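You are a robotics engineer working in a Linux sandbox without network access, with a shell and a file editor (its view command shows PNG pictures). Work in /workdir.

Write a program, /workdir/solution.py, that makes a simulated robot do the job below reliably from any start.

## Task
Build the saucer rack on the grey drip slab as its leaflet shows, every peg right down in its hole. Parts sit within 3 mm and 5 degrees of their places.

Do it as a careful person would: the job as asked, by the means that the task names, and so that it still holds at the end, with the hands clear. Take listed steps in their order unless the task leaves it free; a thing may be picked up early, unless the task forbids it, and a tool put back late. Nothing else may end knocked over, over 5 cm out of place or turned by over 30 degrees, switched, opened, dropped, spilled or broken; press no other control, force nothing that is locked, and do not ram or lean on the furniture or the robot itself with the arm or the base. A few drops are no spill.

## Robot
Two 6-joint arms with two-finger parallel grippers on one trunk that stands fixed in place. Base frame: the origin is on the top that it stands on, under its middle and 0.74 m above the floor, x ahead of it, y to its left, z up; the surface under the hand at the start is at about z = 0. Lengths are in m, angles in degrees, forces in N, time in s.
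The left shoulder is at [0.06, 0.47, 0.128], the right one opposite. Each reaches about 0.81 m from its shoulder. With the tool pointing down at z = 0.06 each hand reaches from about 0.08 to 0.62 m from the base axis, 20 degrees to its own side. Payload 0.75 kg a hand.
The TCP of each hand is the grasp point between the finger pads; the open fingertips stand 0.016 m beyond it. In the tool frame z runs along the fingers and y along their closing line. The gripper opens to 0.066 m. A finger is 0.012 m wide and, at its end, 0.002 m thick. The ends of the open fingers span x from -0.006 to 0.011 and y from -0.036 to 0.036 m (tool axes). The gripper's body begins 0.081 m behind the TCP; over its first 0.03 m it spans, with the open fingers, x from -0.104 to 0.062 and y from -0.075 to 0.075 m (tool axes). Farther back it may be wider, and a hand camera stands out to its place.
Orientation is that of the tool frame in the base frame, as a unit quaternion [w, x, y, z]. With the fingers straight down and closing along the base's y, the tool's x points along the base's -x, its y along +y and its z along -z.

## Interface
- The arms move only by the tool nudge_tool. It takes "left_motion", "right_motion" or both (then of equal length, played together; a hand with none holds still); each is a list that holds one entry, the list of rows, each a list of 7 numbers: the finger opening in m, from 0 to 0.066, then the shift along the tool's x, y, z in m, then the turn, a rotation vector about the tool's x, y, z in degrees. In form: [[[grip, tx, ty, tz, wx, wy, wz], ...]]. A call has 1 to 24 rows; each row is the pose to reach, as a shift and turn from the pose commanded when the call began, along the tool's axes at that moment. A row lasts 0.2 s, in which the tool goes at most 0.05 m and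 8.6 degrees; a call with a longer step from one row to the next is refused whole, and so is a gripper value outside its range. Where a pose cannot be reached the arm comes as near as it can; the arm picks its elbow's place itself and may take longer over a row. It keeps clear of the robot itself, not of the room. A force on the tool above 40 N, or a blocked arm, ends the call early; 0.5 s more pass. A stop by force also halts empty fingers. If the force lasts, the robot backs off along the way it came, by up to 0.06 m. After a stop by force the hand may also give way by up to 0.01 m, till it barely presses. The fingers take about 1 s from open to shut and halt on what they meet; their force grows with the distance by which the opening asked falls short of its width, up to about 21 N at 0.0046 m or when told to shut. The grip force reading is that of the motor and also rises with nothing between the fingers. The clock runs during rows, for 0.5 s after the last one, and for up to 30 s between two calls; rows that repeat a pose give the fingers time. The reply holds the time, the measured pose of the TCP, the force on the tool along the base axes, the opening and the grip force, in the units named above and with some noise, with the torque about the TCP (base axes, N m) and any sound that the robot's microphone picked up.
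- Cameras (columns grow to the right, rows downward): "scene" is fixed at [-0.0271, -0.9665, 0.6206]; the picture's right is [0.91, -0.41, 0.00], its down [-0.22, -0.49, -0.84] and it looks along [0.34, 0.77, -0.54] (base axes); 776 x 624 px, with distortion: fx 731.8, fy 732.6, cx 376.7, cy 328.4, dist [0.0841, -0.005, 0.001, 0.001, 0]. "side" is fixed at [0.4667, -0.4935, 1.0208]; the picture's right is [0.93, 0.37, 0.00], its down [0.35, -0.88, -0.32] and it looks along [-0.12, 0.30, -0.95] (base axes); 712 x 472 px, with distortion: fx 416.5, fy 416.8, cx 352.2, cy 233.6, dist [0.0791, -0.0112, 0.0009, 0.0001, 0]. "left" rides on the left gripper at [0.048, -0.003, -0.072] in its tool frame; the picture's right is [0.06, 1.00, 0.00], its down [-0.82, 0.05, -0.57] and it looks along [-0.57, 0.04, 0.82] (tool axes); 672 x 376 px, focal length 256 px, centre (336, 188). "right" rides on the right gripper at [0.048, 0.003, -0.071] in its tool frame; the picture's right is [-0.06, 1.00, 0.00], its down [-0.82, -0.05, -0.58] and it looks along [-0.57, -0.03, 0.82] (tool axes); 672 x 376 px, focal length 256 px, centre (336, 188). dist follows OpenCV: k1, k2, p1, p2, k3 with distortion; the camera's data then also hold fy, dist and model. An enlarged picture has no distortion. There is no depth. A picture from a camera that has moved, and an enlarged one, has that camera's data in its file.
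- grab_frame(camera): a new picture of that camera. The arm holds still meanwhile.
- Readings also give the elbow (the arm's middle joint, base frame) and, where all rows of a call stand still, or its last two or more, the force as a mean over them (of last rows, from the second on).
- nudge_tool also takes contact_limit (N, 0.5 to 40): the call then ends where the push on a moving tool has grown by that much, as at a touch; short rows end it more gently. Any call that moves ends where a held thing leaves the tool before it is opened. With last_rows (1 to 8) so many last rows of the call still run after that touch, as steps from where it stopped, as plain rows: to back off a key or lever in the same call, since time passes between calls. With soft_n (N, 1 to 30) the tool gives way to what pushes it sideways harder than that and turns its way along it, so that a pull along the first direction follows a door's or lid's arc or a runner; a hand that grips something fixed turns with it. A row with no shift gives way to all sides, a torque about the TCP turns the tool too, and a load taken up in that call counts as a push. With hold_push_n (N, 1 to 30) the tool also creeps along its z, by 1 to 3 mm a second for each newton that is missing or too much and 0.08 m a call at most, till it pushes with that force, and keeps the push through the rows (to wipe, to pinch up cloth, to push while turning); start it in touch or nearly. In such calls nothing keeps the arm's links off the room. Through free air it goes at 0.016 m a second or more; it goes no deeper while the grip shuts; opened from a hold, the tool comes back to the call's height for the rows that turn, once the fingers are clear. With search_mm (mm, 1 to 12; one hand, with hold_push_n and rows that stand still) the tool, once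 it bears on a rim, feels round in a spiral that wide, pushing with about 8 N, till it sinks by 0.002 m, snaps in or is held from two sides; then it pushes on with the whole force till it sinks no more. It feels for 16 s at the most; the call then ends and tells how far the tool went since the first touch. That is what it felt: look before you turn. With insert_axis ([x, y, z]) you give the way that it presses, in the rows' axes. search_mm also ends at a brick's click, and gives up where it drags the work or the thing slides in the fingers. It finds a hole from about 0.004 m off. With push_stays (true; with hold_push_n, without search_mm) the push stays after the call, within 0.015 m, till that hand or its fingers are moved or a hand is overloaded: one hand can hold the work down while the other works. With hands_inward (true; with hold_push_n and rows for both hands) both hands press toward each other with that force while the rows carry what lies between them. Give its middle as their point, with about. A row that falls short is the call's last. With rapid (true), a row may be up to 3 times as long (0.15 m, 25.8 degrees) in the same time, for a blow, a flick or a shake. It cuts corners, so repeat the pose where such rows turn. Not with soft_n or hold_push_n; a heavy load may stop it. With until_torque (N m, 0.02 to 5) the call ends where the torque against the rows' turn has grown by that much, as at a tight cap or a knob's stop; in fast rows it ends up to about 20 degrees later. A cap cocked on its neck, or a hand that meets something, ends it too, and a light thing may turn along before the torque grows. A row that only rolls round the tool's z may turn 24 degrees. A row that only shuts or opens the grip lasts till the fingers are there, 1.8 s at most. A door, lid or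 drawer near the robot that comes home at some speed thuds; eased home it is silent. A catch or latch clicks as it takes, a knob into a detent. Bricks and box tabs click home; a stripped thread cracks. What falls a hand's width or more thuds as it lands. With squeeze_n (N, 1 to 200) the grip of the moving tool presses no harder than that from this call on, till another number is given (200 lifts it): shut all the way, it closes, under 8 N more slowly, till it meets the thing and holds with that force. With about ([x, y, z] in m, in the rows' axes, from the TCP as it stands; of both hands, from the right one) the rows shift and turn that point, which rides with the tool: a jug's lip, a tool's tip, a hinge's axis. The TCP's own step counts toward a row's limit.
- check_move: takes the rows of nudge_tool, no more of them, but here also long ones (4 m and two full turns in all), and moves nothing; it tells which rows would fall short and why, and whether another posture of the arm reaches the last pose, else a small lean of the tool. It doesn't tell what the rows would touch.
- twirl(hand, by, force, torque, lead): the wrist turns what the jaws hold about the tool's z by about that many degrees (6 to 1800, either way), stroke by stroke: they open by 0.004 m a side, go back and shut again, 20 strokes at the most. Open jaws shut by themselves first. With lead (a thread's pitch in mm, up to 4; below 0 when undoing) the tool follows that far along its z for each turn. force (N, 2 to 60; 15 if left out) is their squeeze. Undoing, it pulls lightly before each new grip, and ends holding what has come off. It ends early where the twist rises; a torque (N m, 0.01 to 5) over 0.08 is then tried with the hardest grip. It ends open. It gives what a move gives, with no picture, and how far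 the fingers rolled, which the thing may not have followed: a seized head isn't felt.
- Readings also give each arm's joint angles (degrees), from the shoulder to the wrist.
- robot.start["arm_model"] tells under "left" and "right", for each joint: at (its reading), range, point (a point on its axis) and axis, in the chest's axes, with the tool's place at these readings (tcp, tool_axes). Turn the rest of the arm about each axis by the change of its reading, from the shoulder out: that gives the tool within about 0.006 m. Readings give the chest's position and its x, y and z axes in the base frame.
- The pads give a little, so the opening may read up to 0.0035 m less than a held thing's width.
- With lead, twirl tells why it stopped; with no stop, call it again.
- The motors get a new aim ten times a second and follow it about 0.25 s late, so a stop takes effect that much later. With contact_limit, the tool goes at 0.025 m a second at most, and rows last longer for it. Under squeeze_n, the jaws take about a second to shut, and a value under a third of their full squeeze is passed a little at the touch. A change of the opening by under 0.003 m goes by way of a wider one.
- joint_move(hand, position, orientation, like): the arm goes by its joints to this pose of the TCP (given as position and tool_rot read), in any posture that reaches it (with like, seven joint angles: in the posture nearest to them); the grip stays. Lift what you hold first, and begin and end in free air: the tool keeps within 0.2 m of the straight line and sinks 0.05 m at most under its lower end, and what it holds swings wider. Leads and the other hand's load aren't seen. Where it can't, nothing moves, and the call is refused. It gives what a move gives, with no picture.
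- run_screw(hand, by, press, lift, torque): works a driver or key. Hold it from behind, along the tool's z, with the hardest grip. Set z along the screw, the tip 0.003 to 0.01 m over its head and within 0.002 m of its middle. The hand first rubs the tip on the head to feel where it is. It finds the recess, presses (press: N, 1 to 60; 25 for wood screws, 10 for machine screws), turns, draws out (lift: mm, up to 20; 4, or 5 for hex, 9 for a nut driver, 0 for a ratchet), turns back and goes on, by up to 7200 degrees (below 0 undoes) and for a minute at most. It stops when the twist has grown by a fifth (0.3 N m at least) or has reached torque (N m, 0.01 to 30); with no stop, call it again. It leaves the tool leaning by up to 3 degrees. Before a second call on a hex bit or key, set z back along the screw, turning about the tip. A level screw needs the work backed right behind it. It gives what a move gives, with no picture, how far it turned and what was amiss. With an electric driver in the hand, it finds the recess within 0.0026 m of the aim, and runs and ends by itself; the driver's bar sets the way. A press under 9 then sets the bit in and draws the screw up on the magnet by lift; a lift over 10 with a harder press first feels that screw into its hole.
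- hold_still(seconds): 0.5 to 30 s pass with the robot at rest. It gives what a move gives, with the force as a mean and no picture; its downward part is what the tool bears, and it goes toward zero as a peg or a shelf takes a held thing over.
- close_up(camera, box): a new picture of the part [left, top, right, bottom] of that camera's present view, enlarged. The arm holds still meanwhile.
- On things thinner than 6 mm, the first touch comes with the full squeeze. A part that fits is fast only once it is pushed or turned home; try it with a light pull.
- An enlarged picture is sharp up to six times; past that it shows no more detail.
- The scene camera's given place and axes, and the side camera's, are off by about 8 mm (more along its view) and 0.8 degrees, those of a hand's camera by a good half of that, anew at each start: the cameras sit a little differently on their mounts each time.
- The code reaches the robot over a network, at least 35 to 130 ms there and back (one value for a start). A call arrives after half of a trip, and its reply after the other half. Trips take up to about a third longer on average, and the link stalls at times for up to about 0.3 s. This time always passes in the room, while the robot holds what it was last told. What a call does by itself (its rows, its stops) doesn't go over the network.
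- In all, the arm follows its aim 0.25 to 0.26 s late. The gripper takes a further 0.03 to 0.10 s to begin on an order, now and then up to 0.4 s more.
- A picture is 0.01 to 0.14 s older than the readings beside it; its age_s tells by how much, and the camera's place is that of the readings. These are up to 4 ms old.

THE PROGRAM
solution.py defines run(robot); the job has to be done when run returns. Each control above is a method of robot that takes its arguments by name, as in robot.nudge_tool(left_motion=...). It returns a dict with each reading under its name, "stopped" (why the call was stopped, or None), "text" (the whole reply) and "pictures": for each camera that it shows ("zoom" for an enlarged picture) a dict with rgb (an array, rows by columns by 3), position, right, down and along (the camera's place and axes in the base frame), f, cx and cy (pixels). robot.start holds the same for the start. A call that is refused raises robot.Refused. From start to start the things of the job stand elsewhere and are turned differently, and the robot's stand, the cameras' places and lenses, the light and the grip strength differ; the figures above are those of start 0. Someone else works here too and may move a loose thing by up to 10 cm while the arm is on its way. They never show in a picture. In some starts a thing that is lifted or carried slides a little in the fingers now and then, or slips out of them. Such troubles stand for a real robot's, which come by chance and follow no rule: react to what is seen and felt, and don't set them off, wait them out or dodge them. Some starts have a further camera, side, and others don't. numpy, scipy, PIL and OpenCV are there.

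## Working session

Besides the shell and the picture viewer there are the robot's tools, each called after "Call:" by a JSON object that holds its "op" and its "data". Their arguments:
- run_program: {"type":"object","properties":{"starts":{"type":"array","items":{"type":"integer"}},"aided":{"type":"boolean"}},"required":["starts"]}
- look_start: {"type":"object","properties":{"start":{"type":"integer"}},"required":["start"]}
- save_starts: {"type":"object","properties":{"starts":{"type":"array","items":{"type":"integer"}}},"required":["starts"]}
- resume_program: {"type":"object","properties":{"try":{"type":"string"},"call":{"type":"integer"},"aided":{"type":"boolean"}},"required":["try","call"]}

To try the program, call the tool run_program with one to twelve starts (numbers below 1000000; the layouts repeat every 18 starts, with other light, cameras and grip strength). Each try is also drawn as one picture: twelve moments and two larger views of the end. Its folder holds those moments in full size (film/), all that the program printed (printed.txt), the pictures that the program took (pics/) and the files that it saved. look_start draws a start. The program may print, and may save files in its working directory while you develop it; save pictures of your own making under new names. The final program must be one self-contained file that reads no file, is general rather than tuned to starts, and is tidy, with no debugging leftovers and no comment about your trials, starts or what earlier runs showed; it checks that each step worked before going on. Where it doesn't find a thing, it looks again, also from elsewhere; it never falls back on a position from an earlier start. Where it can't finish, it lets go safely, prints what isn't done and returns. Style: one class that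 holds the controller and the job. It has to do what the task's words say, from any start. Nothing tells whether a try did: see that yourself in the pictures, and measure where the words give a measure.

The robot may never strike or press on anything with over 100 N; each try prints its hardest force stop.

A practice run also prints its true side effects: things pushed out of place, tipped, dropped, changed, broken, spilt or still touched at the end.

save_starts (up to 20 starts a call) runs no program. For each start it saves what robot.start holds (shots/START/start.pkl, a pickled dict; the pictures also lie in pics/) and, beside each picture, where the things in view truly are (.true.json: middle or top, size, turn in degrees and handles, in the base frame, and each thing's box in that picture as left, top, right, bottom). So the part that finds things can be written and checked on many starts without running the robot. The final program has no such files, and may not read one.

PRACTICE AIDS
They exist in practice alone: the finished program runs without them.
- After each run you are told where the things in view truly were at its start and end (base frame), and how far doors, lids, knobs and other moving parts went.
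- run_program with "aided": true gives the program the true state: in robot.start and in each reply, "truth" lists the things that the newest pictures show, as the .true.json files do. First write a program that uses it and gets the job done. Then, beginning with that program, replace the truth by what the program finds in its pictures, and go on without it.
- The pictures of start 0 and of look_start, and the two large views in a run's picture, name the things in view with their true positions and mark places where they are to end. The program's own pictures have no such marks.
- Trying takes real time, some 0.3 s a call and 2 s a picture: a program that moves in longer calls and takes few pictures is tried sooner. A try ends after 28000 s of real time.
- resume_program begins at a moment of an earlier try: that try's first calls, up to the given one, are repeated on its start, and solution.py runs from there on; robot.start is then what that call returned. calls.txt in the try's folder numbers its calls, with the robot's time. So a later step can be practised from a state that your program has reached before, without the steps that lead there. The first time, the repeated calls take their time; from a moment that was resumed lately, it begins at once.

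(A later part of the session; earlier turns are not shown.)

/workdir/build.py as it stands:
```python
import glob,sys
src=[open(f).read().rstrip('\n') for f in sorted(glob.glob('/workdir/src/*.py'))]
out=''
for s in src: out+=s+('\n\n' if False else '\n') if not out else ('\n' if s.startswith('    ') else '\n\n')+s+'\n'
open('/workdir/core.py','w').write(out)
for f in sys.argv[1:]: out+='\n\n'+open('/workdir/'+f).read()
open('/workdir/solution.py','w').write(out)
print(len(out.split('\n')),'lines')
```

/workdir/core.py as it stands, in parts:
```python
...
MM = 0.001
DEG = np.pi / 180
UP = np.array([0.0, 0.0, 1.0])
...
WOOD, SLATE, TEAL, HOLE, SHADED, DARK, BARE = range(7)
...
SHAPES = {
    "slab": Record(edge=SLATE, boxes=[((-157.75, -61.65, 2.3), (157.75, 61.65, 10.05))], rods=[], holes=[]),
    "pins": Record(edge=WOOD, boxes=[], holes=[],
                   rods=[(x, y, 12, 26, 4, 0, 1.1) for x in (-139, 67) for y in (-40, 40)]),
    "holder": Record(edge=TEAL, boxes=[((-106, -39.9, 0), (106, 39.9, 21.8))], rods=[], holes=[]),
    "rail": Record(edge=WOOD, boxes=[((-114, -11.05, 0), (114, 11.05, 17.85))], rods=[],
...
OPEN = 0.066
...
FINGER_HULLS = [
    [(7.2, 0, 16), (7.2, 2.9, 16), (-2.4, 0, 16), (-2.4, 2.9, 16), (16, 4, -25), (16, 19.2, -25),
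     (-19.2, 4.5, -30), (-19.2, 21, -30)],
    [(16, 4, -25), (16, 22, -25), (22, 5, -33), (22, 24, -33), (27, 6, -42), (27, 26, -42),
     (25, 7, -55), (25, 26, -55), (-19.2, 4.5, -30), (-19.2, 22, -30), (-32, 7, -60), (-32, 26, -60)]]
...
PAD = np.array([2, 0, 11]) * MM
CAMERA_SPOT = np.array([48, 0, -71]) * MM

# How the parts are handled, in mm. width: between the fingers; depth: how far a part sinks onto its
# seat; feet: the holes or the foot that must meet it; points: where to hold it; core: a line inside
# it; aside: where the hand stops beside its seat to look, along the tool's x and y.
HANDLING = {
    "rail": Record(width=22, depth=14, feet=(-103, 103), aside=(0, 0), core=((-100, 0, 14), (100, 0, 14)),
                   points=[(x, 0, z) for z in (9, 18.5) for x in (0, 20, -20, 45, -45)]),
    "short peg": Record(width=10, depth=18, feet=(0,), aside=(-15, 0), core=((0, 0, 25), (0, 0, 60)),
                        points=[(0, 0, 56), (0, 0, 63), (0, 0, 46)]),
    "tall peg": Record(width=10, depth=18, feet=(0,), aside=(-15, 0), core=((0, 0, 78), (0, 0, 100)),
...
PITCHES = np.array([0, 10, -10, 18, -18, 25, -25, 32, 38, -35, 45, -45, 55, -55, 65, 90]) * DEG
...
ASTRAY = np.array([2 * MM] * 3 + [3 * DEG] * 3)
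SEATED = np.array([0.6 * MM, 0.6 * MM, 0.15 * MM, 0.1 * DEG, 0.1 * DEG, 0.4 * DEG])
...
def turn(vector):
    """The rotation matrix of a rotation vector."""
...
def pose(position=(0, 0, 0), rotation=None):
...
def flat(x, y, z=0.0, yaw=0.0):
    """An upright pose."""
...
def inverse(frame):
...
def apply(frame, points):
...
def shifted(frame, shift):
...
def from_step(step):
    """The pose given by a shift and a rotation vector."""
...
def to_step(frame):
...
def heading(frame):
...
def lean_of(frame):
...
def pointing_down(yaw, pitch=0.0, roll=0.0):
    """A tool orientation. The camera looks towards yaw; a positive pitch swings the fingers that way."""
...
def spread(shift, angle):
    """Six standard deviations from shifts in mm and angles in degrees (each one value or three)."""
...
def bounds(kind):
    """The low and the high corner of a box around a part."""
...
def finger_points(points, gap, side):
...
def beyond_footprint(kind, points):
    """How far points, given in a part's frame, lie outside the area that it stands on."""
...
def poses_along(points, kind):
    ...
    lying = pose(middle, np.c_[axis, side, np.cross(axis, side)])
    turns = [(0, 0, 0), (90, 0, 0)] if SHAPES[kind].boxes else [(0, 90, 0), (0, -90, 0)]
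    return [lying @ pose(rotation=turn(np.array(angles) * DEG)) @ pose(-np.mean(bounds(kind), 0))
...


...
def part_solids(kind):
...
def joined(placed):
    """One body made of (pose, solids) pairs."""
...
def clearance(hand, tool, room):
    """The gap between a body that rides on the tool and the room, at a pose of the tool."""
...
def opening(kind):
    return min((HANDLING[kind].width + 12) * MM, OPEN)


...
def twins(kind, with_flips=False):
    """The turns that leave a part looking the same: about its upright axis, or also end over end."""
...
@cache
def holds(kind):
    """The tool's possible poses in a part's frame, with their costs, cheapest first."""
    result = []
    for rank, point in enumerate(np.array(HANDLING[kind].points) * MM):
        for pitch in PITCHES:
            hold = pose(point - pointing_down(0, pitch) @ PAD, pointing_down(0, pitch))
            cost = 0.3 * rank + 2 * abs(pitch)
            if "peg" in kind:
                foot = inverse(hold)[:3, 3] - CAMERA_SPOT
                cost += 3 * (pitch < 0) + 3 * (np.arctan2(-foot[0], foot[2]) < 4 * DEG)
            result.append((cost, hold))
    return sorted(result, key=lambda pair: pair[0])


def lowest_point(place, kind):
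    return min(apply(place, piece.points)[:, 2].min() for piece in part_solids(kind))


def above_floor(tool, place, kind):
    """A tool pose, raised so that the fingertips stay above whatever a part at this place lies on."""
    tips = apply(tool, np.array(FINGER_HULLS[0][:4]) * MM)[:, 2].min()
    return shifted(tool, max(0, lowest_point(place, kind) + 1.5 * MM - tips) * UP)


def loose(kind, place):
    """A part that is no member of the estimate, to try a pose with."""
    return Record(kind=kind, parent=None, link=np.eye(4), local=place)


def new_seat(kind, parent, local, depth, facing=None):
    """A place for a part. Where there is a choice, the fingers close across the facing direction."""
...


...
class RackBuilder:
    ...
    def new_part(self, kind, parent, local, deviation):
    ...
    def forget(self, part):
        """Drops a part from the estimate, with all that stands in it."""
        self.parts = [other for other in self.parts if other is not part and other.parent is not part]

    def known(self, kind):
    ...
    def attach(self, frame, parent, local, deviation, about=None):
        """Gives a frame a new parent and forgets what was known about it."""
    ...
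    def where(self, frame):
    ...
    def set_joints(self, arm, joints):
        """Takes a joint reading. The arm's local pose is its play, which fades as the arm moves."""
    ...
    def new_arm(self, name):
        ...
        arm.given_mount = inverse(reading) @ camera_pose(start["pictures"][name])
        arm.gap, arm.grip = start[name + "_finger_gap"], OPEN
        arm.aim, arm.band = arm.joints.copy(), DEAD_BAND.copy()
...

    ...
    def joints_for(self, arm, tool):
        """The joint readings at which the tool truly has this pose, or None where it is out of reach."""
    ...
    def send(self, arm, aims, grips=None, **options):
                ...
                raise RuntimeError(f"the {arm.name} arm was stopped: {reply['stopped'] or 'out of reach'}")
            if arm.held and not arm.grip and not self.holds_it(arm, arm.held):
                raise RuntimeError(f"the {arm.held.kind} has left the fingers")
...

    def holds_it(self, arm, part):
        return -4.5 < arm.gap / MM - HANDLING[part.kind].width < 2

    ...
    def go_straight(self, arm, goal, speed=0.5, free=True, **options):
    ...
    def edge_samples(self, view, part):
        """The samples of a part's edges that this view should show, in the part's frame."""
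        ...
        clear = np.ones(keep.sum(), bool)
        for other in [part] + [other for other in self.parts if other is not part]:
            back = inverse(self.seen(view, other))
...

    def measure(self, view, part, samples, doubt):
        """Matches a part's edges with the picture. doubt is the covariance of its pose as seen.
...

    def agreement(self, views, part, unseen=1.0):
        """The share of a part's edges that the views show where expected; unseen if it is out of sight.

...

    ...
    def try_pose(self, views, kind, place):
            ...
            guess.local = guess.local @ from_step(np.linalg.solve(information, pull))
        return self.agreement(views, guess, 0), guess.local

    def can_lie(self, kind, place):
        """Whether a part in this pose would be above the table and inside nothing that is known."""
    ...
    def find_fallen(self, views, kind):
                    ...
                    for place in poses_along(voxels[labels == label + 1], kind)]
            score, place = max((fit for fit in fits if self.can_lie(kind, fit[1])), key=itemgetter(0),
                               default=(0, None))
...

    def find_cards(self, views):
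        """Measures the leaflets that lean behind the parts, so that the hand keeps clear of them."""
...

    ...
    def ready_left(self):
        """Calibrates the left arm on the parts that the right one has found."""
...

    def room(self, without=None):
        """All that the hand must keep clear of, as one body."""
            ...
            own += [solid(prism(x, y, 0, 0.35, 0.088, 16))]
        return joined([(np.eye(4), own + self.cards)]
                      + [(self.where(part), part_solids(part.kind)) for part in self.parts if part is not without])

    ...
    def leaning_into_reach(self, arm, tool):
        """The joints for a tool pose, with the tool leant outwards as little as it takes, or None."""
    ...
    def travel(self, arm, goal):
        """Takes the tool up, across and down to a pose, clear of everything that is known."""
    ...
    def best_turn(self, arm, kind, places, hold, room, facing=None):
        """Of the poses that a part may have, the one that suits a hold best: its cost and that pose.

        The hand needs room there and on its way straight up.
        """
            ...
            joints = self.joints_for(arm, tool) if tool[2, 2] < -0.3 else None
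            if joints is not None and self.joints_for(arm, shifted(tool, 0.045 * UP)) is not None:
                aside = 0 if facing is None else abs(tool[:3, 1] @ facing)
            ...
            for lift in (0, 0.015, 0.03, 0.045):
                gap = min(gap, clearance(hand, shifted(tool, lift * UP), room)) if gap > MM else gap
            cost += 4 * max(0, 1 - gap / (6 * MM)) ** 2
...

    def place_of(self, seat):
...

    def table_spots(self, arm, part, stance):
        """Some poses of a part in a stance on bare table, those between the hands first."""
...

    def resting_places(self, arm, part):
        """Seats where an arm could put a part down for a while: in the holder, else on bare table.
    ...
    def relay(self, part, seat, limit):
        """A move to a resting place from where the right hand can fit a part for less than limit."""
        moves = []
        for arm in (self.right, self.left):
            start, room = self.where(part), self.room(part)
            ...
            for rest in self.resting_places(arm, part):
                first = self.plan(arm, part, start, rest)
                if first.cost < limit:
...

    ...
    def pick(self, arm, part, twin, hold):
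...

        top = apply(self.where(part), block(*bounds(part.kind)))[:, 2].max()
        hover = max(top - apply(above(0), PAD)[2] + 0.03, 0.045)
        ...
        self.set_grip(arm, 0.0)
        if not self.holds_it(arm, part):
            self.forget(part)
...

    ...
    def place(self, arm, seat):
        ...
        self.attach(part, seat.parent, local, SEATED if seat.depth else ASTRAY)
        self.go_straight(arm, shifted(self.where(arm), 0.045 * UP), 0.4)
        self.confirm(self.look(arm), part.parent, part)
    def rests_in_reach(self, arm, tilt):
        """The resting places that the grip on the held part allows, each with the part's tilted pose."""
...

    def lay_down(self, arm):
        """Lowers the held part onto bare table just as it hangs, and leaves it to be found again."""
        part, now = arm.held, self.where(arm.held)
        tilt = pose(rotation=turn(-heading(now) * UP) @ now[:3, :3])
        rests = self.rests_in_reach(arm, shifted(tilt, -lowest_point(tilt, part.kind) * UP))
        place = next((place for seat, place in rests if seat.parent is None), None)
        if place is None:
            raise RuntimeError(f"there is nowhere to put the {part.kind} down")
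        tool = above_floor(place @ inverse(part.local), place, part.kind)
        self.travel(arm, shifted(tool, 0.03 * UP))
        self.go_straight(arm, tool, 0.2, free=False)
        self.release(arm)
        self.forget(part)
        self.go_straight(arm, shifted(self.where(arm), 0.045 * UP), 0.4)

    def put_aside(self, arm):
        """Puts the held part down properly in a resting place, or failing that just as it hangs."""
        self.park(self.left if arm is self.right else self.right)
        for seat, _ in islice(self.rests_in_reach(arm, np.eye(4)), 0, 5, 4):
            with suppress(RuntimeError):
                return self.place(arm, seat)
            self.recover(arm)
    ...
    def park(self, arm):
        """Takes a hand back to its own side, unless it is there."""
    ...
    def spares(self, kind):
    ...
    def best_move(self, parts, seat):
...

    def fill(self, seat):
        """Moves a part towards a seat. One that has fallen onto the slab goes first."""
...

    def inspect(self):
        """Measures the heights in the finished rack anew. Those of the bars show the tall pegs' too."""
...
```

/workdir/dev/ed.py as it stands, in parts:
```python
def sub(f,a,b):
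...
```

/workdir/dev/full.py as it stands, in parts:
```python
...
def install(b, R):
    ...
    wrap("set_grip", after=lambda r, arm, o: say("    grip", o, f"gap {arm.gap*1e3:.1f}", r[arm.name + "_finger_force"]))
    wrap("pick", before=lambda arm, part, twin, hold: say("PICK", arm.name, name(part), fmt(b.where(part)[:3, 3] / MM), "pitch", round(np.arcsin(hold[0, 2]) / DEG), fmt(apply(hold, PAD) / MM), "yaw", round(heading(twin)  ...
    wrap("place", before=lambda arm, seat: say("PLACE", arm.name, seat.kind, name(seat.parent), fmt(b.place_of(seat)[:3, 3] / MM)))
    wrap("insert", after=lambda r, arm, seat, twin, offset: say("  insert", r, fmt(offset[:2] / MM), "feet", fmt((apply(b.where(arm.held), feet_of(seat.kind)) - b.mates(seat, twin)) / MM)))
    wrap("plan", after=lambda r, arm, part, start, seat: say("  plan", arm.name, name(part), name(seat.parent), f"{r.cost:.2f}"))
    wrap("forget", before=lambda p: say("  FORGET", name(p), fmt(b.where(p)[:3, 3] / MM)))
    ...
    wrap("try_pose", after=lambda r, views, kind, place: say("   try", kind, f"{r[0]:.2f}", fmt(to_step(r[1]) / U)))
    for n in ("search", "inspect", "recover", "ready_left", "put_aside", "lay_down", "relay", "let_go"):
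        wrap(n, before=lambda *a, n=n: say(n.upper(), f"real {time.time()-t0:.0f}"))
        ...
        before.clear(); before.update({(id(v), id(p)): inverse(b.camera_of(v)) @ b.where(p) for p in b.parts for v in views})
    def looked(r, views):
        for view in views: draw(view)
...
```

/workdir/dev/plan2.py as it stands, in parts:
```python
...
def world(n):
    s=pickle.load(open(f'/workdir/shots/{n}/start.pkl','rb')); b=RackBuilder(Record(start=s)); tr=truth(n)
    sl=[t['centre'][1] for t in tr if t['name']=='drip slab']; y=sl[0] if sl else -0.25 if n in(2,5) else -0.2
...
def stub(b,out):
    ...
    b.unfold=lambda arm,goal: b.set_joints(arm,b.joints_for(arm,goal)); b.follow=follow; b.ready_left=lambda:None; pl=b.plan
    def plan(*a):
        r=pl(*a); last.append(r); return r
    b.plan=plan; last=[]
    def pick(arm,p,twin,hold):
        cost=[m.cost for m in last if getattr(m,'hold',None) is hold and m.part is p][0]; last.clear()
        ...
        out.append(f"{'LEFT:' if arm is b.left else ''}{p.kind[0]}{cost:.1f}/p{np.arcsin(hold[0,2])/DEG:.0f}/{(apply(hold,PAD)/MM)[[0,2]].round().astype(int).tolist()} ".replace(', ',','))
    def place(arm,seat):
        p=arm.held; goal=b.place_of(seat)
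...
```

```bash
cd /workdir/dev
cat > e1.py <<'E'
from ed import *
import re
s=open('/workdir/'+A).read(); s=re.sub(r'Record\(width=\d+, ','Record(',s); open('/workdir/'+A,'w').write(s)
sub(A,'''# How the parts are handled, in mm. width: between the fingers; depth: how far a part sinks onto its
# seat; feet: the holes or the foot that must meet it; points: where to hold it; core: a line inside
# it; aside: where the hand stops beside its seat to look, along the tool's x and y.''','''# How the parts are handled, in mm. depth: how far a part sinks onto its seat; feet: the holes or the
# foot that must meet it; points: where to hold it; core: a line inside it; aside: where the hand stops
# beside its seat to look, along the tool's x and y.''')
sub(A,"return min((HANDLING[kind].width + 12) * MM, OPEN)","return min(2 * bounds(kind)[1][1] + 12 * MM, OPEN)")
sub(A,"turns = [(0, 0, 0), (90, 0, 0)] if SHAPES[kind].boxes else","turns = [(roll, 0, 0) for roll in range(-60, 91, 30)] if SHAPES[kind].boxes else")
swap(A,"@cache\ndef holds","def lowest_point",'''@cache
def holds(kind):
    """The tool's possible poses in a part's frame, with their costs, cheapest first.

    A rail or a bar that lies on its side can also be held across its thickness.
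    """
    points, result = np.array(HANDLING[kind].points) * MM, []
    spots = [(0.3 * rank, pose(point)) for rank, point in enumerate(points)]
    if SHAPES[kind].boxes:
        _, half_width, height = bounds(kind)[1]
        spots += [(6 + 15 * abs(x), from_step([x, 2 * MM - half_width, height / 2, 90 * DEG, 0, 0]))
                  for x in np.unique(points[:, 0])]
    for cost, spot in spots:
        for pitch in PITCHES:
            hold = spot @ pose(rotation=pointing_down(0, pitch)) @ pose(-PAD)
            foot = inverse(hold)[:3, 3] - CAMERA_SPOT
            unseen = ("peg" in kind) * (3 * (pitch < 0) + 3 * (np.arctan2(-foot[0], foot[2]) < 4 * DEG))
            result.append((cost + 2 * abs(pitch) + unseen, hold))
    return sorted(result, key=itemgetter(0))


def drawn_back(tool, height):
    """A tool pose raised by a height, in the plane of the fingers' faces."""
    way = UP - tool[2, 1] * tool[:3, 1]
    return shifted(tool, height * way / way[2])


''')
swap(A,"def above_floor","def loose",'''def above_floor(tool, place, kind):
    """A tool pose, drawn back so that the open fingers stay above what a part at this place lies on."""
    tips = min(apply(tool, finger_points(FINGER_HULLS[0][:4], opening(kind), side))[:, 2].min()
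               for side in (-1, 1))
    return drawn_back(tool, max(0, lowest_point(place, kind) + 1.5 * MM - tips))


''')
sub(B,"self.holds_it(arm, arm.held)","self.holds_it(arm)"); sub(F,"self.holds_it(arm, arm.held)","self.holds_it(arm)"); sub(F,"self.holds_it(arm, part)","self.holds_it(arm)")
sub(B,'''    def holds_it(self, arm, part):
        return -4.5 < arm.gap / MM - HANDLING[part.kind].width < 2''','''    def holds_it(self, arm):
        """Whether the shut fingers stand as far apart as the part that they were to take is wide."""
        return -4.5 * MM < arm.gap - arm.width < 2 * MM''')
sub(B,'''arm.gap, arm.grip = start[name + "_finger_gap"], OPEN''','''arm.gap, arm.grip, arm.width = start[name + "_finger_gap"], OPEN, 0.0''')
# seeing
swap(C,"    def agreement","    def look",'''    def matches(self, views, part):
        """For all samples of a part's edges in the views: whether they show, and lie on a hole in the light."""
        matched, holes = [], []
        for view in views:
            samples = self.edge_samples(view, part)
            if len(samples[0]) >= 6:
                matched += list(self.measure(view, part, samples, np.zeros((6, 6)))[2])
                holes += list((samples[3] == HOLE) & (part is not view.arm.held))
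        return np.array(matched, bool), np.array(holes, bool)

    def agreement(self, views, part, unseen=1.0):
        """The share of a part's edges that the views show where expected; unseen if it is out of sight.

        The holes of a part that is not in the hand's shadow must show too, though they are fainter.
        """
        matched, holes = self.matches(views, part)
        shares = [scale * matched[group].mean() for group, scale in ((~holes, 1.0), (holes, 1.5))
                  if group.sum() >= 15]
        return min(shares, default=unseen)

''')
sub(D,'''        return self.agreement(views, guess, 0), guess.local
''','''        guess.local = max((guess.local @ twin for twin in twins(kind, with_flips=True)), key=itemgetter((2, 2)))
        return self.agreement(views, guess, 0), guess.local
''')
swap(D,"            score, place = max((fit for fit in fits","    def find_cards",'''            places = [place for score, place in fits if score > 0.7 and self.can_lie(kind, place)]
            if places:
                place = max(places, key=lambda place: self.matches(views, loose(kind, place))[0].sum())
                self.new_part(kind, None, place, ASTRAY)

''')
# planning
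sub(E,"def room(self, without=None):","def room(self, *without):")
sub(E,'''        return joined([(np.eye(4), own + self.cards)]
                      + [(self.where(part), part_solids(part.kind)) for part in self.parts if part is not without])''','''        parts = [(self.where(part), part_solids(part.kind)) for part in others(self.parts, *without)]
        return joined([(np.eye(4), own + self.cards), *parts])''')
sub(A,"def new_seat(",'''def others(parts, *without):
    return [part for part in parts if all(part is not other for other in without)]


def new_seat(''')
sub(C,"[part] + [other for other in self.parts if other is not part]","[part] + others(self.parts, part)")
sub(B,"self.parts = [other for other in self.parts if other is not part and other.parent is not part]","self.parts = [other for other in others(self.parts, part) if other.parent is not part]")
sub(E,"self.joints_for(arm, shifted(tool, 0.045 * UP))","self.joints_for(arm, drawn_back(tool, 0.045))")
sub(E,"clearance(hand, shifted(tool, lift * UP), room)","clearance(hand, drawn_back(tool, lift), room)")
sub(E,"The hand needs room there and on its way straight up.","The hand needs room there and on its way up.")
swap(E,"    def plan(","    def table_spots",'''    def plan(self, arm, part, start, seat, without=()):
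        """The cheapest way for an arm to take a part from a pose to a seat; with no seat, to lift it."""
        starts = [start @ twin for twin in twins(part.kind, with_flips=True)]
        room, best = self.room(part, *without), Record(cost=np.inf)
        for cost, hold in holds(part.kind):
            if cost >= best.cost:
                break
            pick_cost, place = self.best_turn(arm, part.kind, starts, hold, room)
            cost += pick_cost + 0.5 * sum(hold is other for other in self.tried)
            if seat and cost < best.cost:
                goals = [self.place_of(seat) @ twin for twin in twins(part.kind)]
                cost += self.best_turn(arm, part.kind, goals, hold, room, seat.facing)[0]
            if cost < best.cost:
                best = Record(cost=cost, arm=arm, part=part, seat=seat, hold=hold, twin=inverse(start) @ place)
        return best

''')
swap(E,"        moves = []\n        for arm in (self.right, self.left):","                first = self.plan",'''        start, moves = self.where(part), []
        for arm in (self.right, self.left):
            for rest in self.resting_places(arm, part) if self.plan(arm, part, start, None).cost < limit else ():
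''')
open('/workdir/'+E,'a').write('''
    def in_the_way(self, part):
        """The pegs and bars that must leave the rack before a part can be lifted; None if that is no help."""
        def reachable(without):
            return self.plan(self.right, part, self.where(part), None, without).cost < np.inf

        out = [other for kind in ("tall peg", "bar", "short peg") for other in others(self.known(kind), part)
               if other.parent is self.slab]
        if not reachable(out):
            return None
        for other in out:
            carried = other.kind == "bar" and out[0].kind == "tall peg"
            if not carried and reachable(others(out, other)):
                out = others(out, other)
        return sorted(out, key=lambda other: other.kind != "bar")
''')
# job
swap(F,"    def pick(","        top = apply",'''    def pick(self, move):
        """Grips a part and lifts it clear."""
        arm, part, twin, hold = move.arm, move.part, move.twin, move.hold

        def above(height):
            place = self.where(part) @ twin
            return drawn_back(above_floor(place @ hold, place, part.kind), height)

        self.tried.append(hold)
        arm.width = np.ptp(bounds(part.kind), 0) @ np.abs(hold[:3, 1])
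''')
swap(F,"    def lay_down","    def put_aside",'''    def lay_down(self, arm):
        """Lowers the held part onto bare table just as it hangs, and leaves it to be found again.

        A rail or a bar that is held across its thickness is rolled so far that it settles flat.
        """
        part, now = arm.held, self.where(arm.held)
        tilt = pose(rotation=turn(-heading(now) * UP) @ now[:3, :3])
        if abs(part.local[1, 2]) > 0.7:
            tilt = pose(rotation=turn([-40 * DEG, 0, 0]))
        rests = self.rests_in_reach(arm, shifted(tilt, -lowest_point(tilt, part.kind) * UP))
        place = next((place for seat, place in rests if seat.parent is None), None)
        if place is None:
            raise RuntimeError(f"there is nowhere to put the {part.kind} down")
        tool = above_floor(place @ inverse(part.local), place, part.kind)
        self.travel(arm, shifted(tool, 0.03 * UP))
        self.go_straight(arm, tool, 0.2, free=False)
        self.release(arm)
        self.forget(part)
        self.go_straight(arm, drawn_back(self.where(arm), 0.045), 0.4)

''')
sub(F,"self.go_straight(arm, shifted(self.where(arm), 0.045 * UP), 0.4)","self.go_straight(arm, drawn_back(self.where(arm), 0.045), 0.4)")
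swap(F,"    def fill","    def inspect",'''    def astray(self, part):
        """Whether a spare part lies askew, or on the slab."""
        place = inverse(self.where(self.slab)) @ self.where(part)
        middle = apply(place, np.mean(bounds(part.kind), 0))
        return lean_of(place) > 20 * DEG or beyond_footprint("slab", middle) < 0

    def lift_out(self, part):
        """Takes a part from where it is to a resting place."""
        move = self.plan(self.right, part, self.where(part), None)
        if move.cost == np.inf:
            raise RuntimeError(f"the {part.kind} cannot be lifted out")
        self.park(self.left)
        self.pick(move)
        self.put_aside(self.right)

    def fill(self, seat):
        """Moves a part towards a seat. One that has gone astray comes first, while there is room round it."""
        parts = self.spares(seat.kind)
        strays = [part for part in parts if self.astray(part)]
        move = self.best_move(strays, seat)
        for part in strays if move is None else ():
            obstacles = self.in_the_way(part)
            if obstacles is not None:
                for other in obstacles + [part]:
                    self.lift_out(other)
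                return
        move = move or self.best_move(others(parts, *strays), seat)
        if move is None:
            raise RuntimeError(f"no {seat.kind} is within reach")
        self.park(self.left if move.arm is self.right else self.right)
        if move.arm is self.left:
            self.ready_left()
        self.pick(move)
        self.place(move.arm, move.seat)
        self.setbacks, self.tried = 0, []

''')
sub(H,'''wrap("pick", before=lambda arm, part, twin, hold: say("PICK", arm.name, name(part), fmt(b.where(part)[:3, 3] / MM), "pitch", round(np.arcsin(hold[0, 2]) / DEG), fmt(apply(hold, PAD) / MM), "yaw", round(heading(twin) / DEG), f"real {time.time()-t0:.0f}"))''','''wrap("pick", before=lambda m: say("PICK", m.arm.name, name(m.part), fmt(b.where(m.part)[:3, 3] / MM), "pitch", round(np.arcsin(m.hold[0, 2]) / DEG), fmt(apply(m.hold, PAD) / MM), "yaw", round(heading(m.twin) / DEG), f"cost {m.cost:.1f} real {time.time()-t0:.0f}"))''')
sub(H,'''after=lambda r, arm, part, start, seat: say("  plan", arm.name, name(part), name(seat.parent), f"{r.cost:.2f}"))''','''after=lambda r, arm, part, start, seat, *a: say("  plan", arm.name, name(part), seat and name(seat.parent), f"{r.cost:.2f}"))''')
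sub(H,'"relay", "let_go"','"relay", "let_go", "lift_out", "in_the_way"')
P='dev/plan2.py'
swap(P,"    def plan(*a):","    def place(",'''    def pick(m):
        arm,p,twin,hold=m.arm,m.part,m.twin,m.hold
        arm.gap=opening(p.kind); T=above_floor(b.where(p)@twin@hold,b.where(p),p.kind)
        b.travel(arm,drawn_back(T,0.045)); b.set_joints(arm,b.leaning_into_reach(arm,shifted(T,0.03*UP)))
        b.attach(p,arm,inverse(hold),SEATED); arm.held=p; arm.gap=np.ptp(bounds(p.kind),0)@np.abs(hold[:3,1])
        out.append(f"{'LEFT:' if arm is b.left else ''}{p.kind[0]}{m.cost:.1f}/p{np.arcsin(hold[0,2])/DEG:.0f}/{(apply(hold,PAD)/MM).round().astype(int).tolist()} ".replace(', ',','))
    def release(arm):
        p=arm.held; W=b.where(p); arm.held=None; out.append(f'->laid{to_step(W)/spread(1,1)} ')
        low=bounds(p.kind)[1]; new=flat(*W[:2,3],0,heading(W)) if SHAPES[p.kind].boxes else W
        b.new_part(p.kind,None,new,ASTRAY)
    b.release=release
''')
E
python3 e1.py && cd .. && python3 build.py dev/rec.py dev/full.py && cd dev && export OMP_NUM_THREADS=1 && cat /tmp/r104.txt /tmp/r90.txt | grep start; python3 plan2.py 0 13 15;  python3 det2.py 013_start90 | grep -i "cup\|time"
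```

```text
2006 lines
013_start90 574 574 32
0 3s [] r0.7/p0/[0,0,9] r0.7/p0/[0,0,9] s0.2/p0/[0,0,56] s0.2/p0/[0,0,56] s0.2/p0/[0,0,56] s0.5/p10/[0,0,56] s0.7/p10/[0,0,56] s3.2/p32/[0,0,63] t0.2/p0/[0,0,78] t0.1/p0/[0,0,78] t0.8/p18/[0,0,78] t0.8/p18/[0,0,78] b0.2/p0/[0,0,8] b0.3/p0/[0,0,8] c0.1/p0/[0,0,62] 
13 5s [] r0.7/p0/[0,0,9] r0.7/p0/[0,0,9] s0.6/p10/[0,0,56] s0.8/p18/[0,0,56] s0.9/p18/[0,0,56] s1.0/p18/[0,0,56] s2.1/p32/[0,0,63] LEFT:s0.7/p10/[0,0,56] ->rest[0.3 0.1] s0.9/p18/[0,0,56] t0.5/p10/[0,0,78] t1.1/p25/[0,0,78] t1.1/p25/[0,0,78] t2.0/p32/[0,0,60] b0.2/p0/[0,0,8] b0.3/p0/[0,0,8] c0.1/p0/[0,0,62] 
15 4s [] r0.7/p0/[0,0,9] LEFT:r1.4/p32/[0,0,9] ->rest[ 0.45 -0.07] r0.6/p0/[0,0,9] s0.2/p0/[0,0,56] s0.3/p0/[0,0,56] s0.3/p0/[0,0,56] s0.5/p0/[0,0,63] s0.6/p0/[0,0,56] s1.2/p18/[0,0,63] t0.1/p0/[0,0,78] t0.1/p0/[0,0,78] t0.5/p0/[0,0,78] t0.5/p10/[0,0,78] b0.2/p0/[0,0,8] b0.4/p0/[0,0,8] c0.1/p0/[0,0,62] 
time 20.732994556427002 missing [] cards 2
cup [ 152.8  -270.5     0.53] -173.8 0.99 | teaspoon holder [-0.2  5.5] -16.0
```

```bash
cd /workdir; ls; wc -l src/*.py; cat /tmp/r104.txt | tail -5; ls dev
```

```text
ba.py
ba2.py
build.py
cams.pkl
cams2.pkl
core.py
dev
exp_base.py
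fing.pkl
fing.py
kfit.py
kfit2.py
kin.py
leaf.py
ov.py
ov2.py
pics
runs
shots
solution.py
src
src_v1
start0
stiff.py
vis.py
  768 src/a_base.py
  211 src/b_class.py
  182 src/c_see.py
  227 src/d_find.py
  183 src/e_plan.py
  317 src/f_job.py
 1888 total
ana1.py
ana2.py
ana3.py
ana4.py
ana5.py
conv1.py
conv2.py
core010.py
core011.py
core012.py
core013.py
cover.py
crop1.py
det1.py
det2.py
det3.py
drop.py
e1.py
ed.py
full.py
held1.py
held2.py
held3.py
insp1.py
mont.py
off.py
plan1.py
plan2.py
plan3.py
rec.py
replay.py
slip1.py
srch1.py
sum.sh
t1.py
t2.py
tr1.py
```

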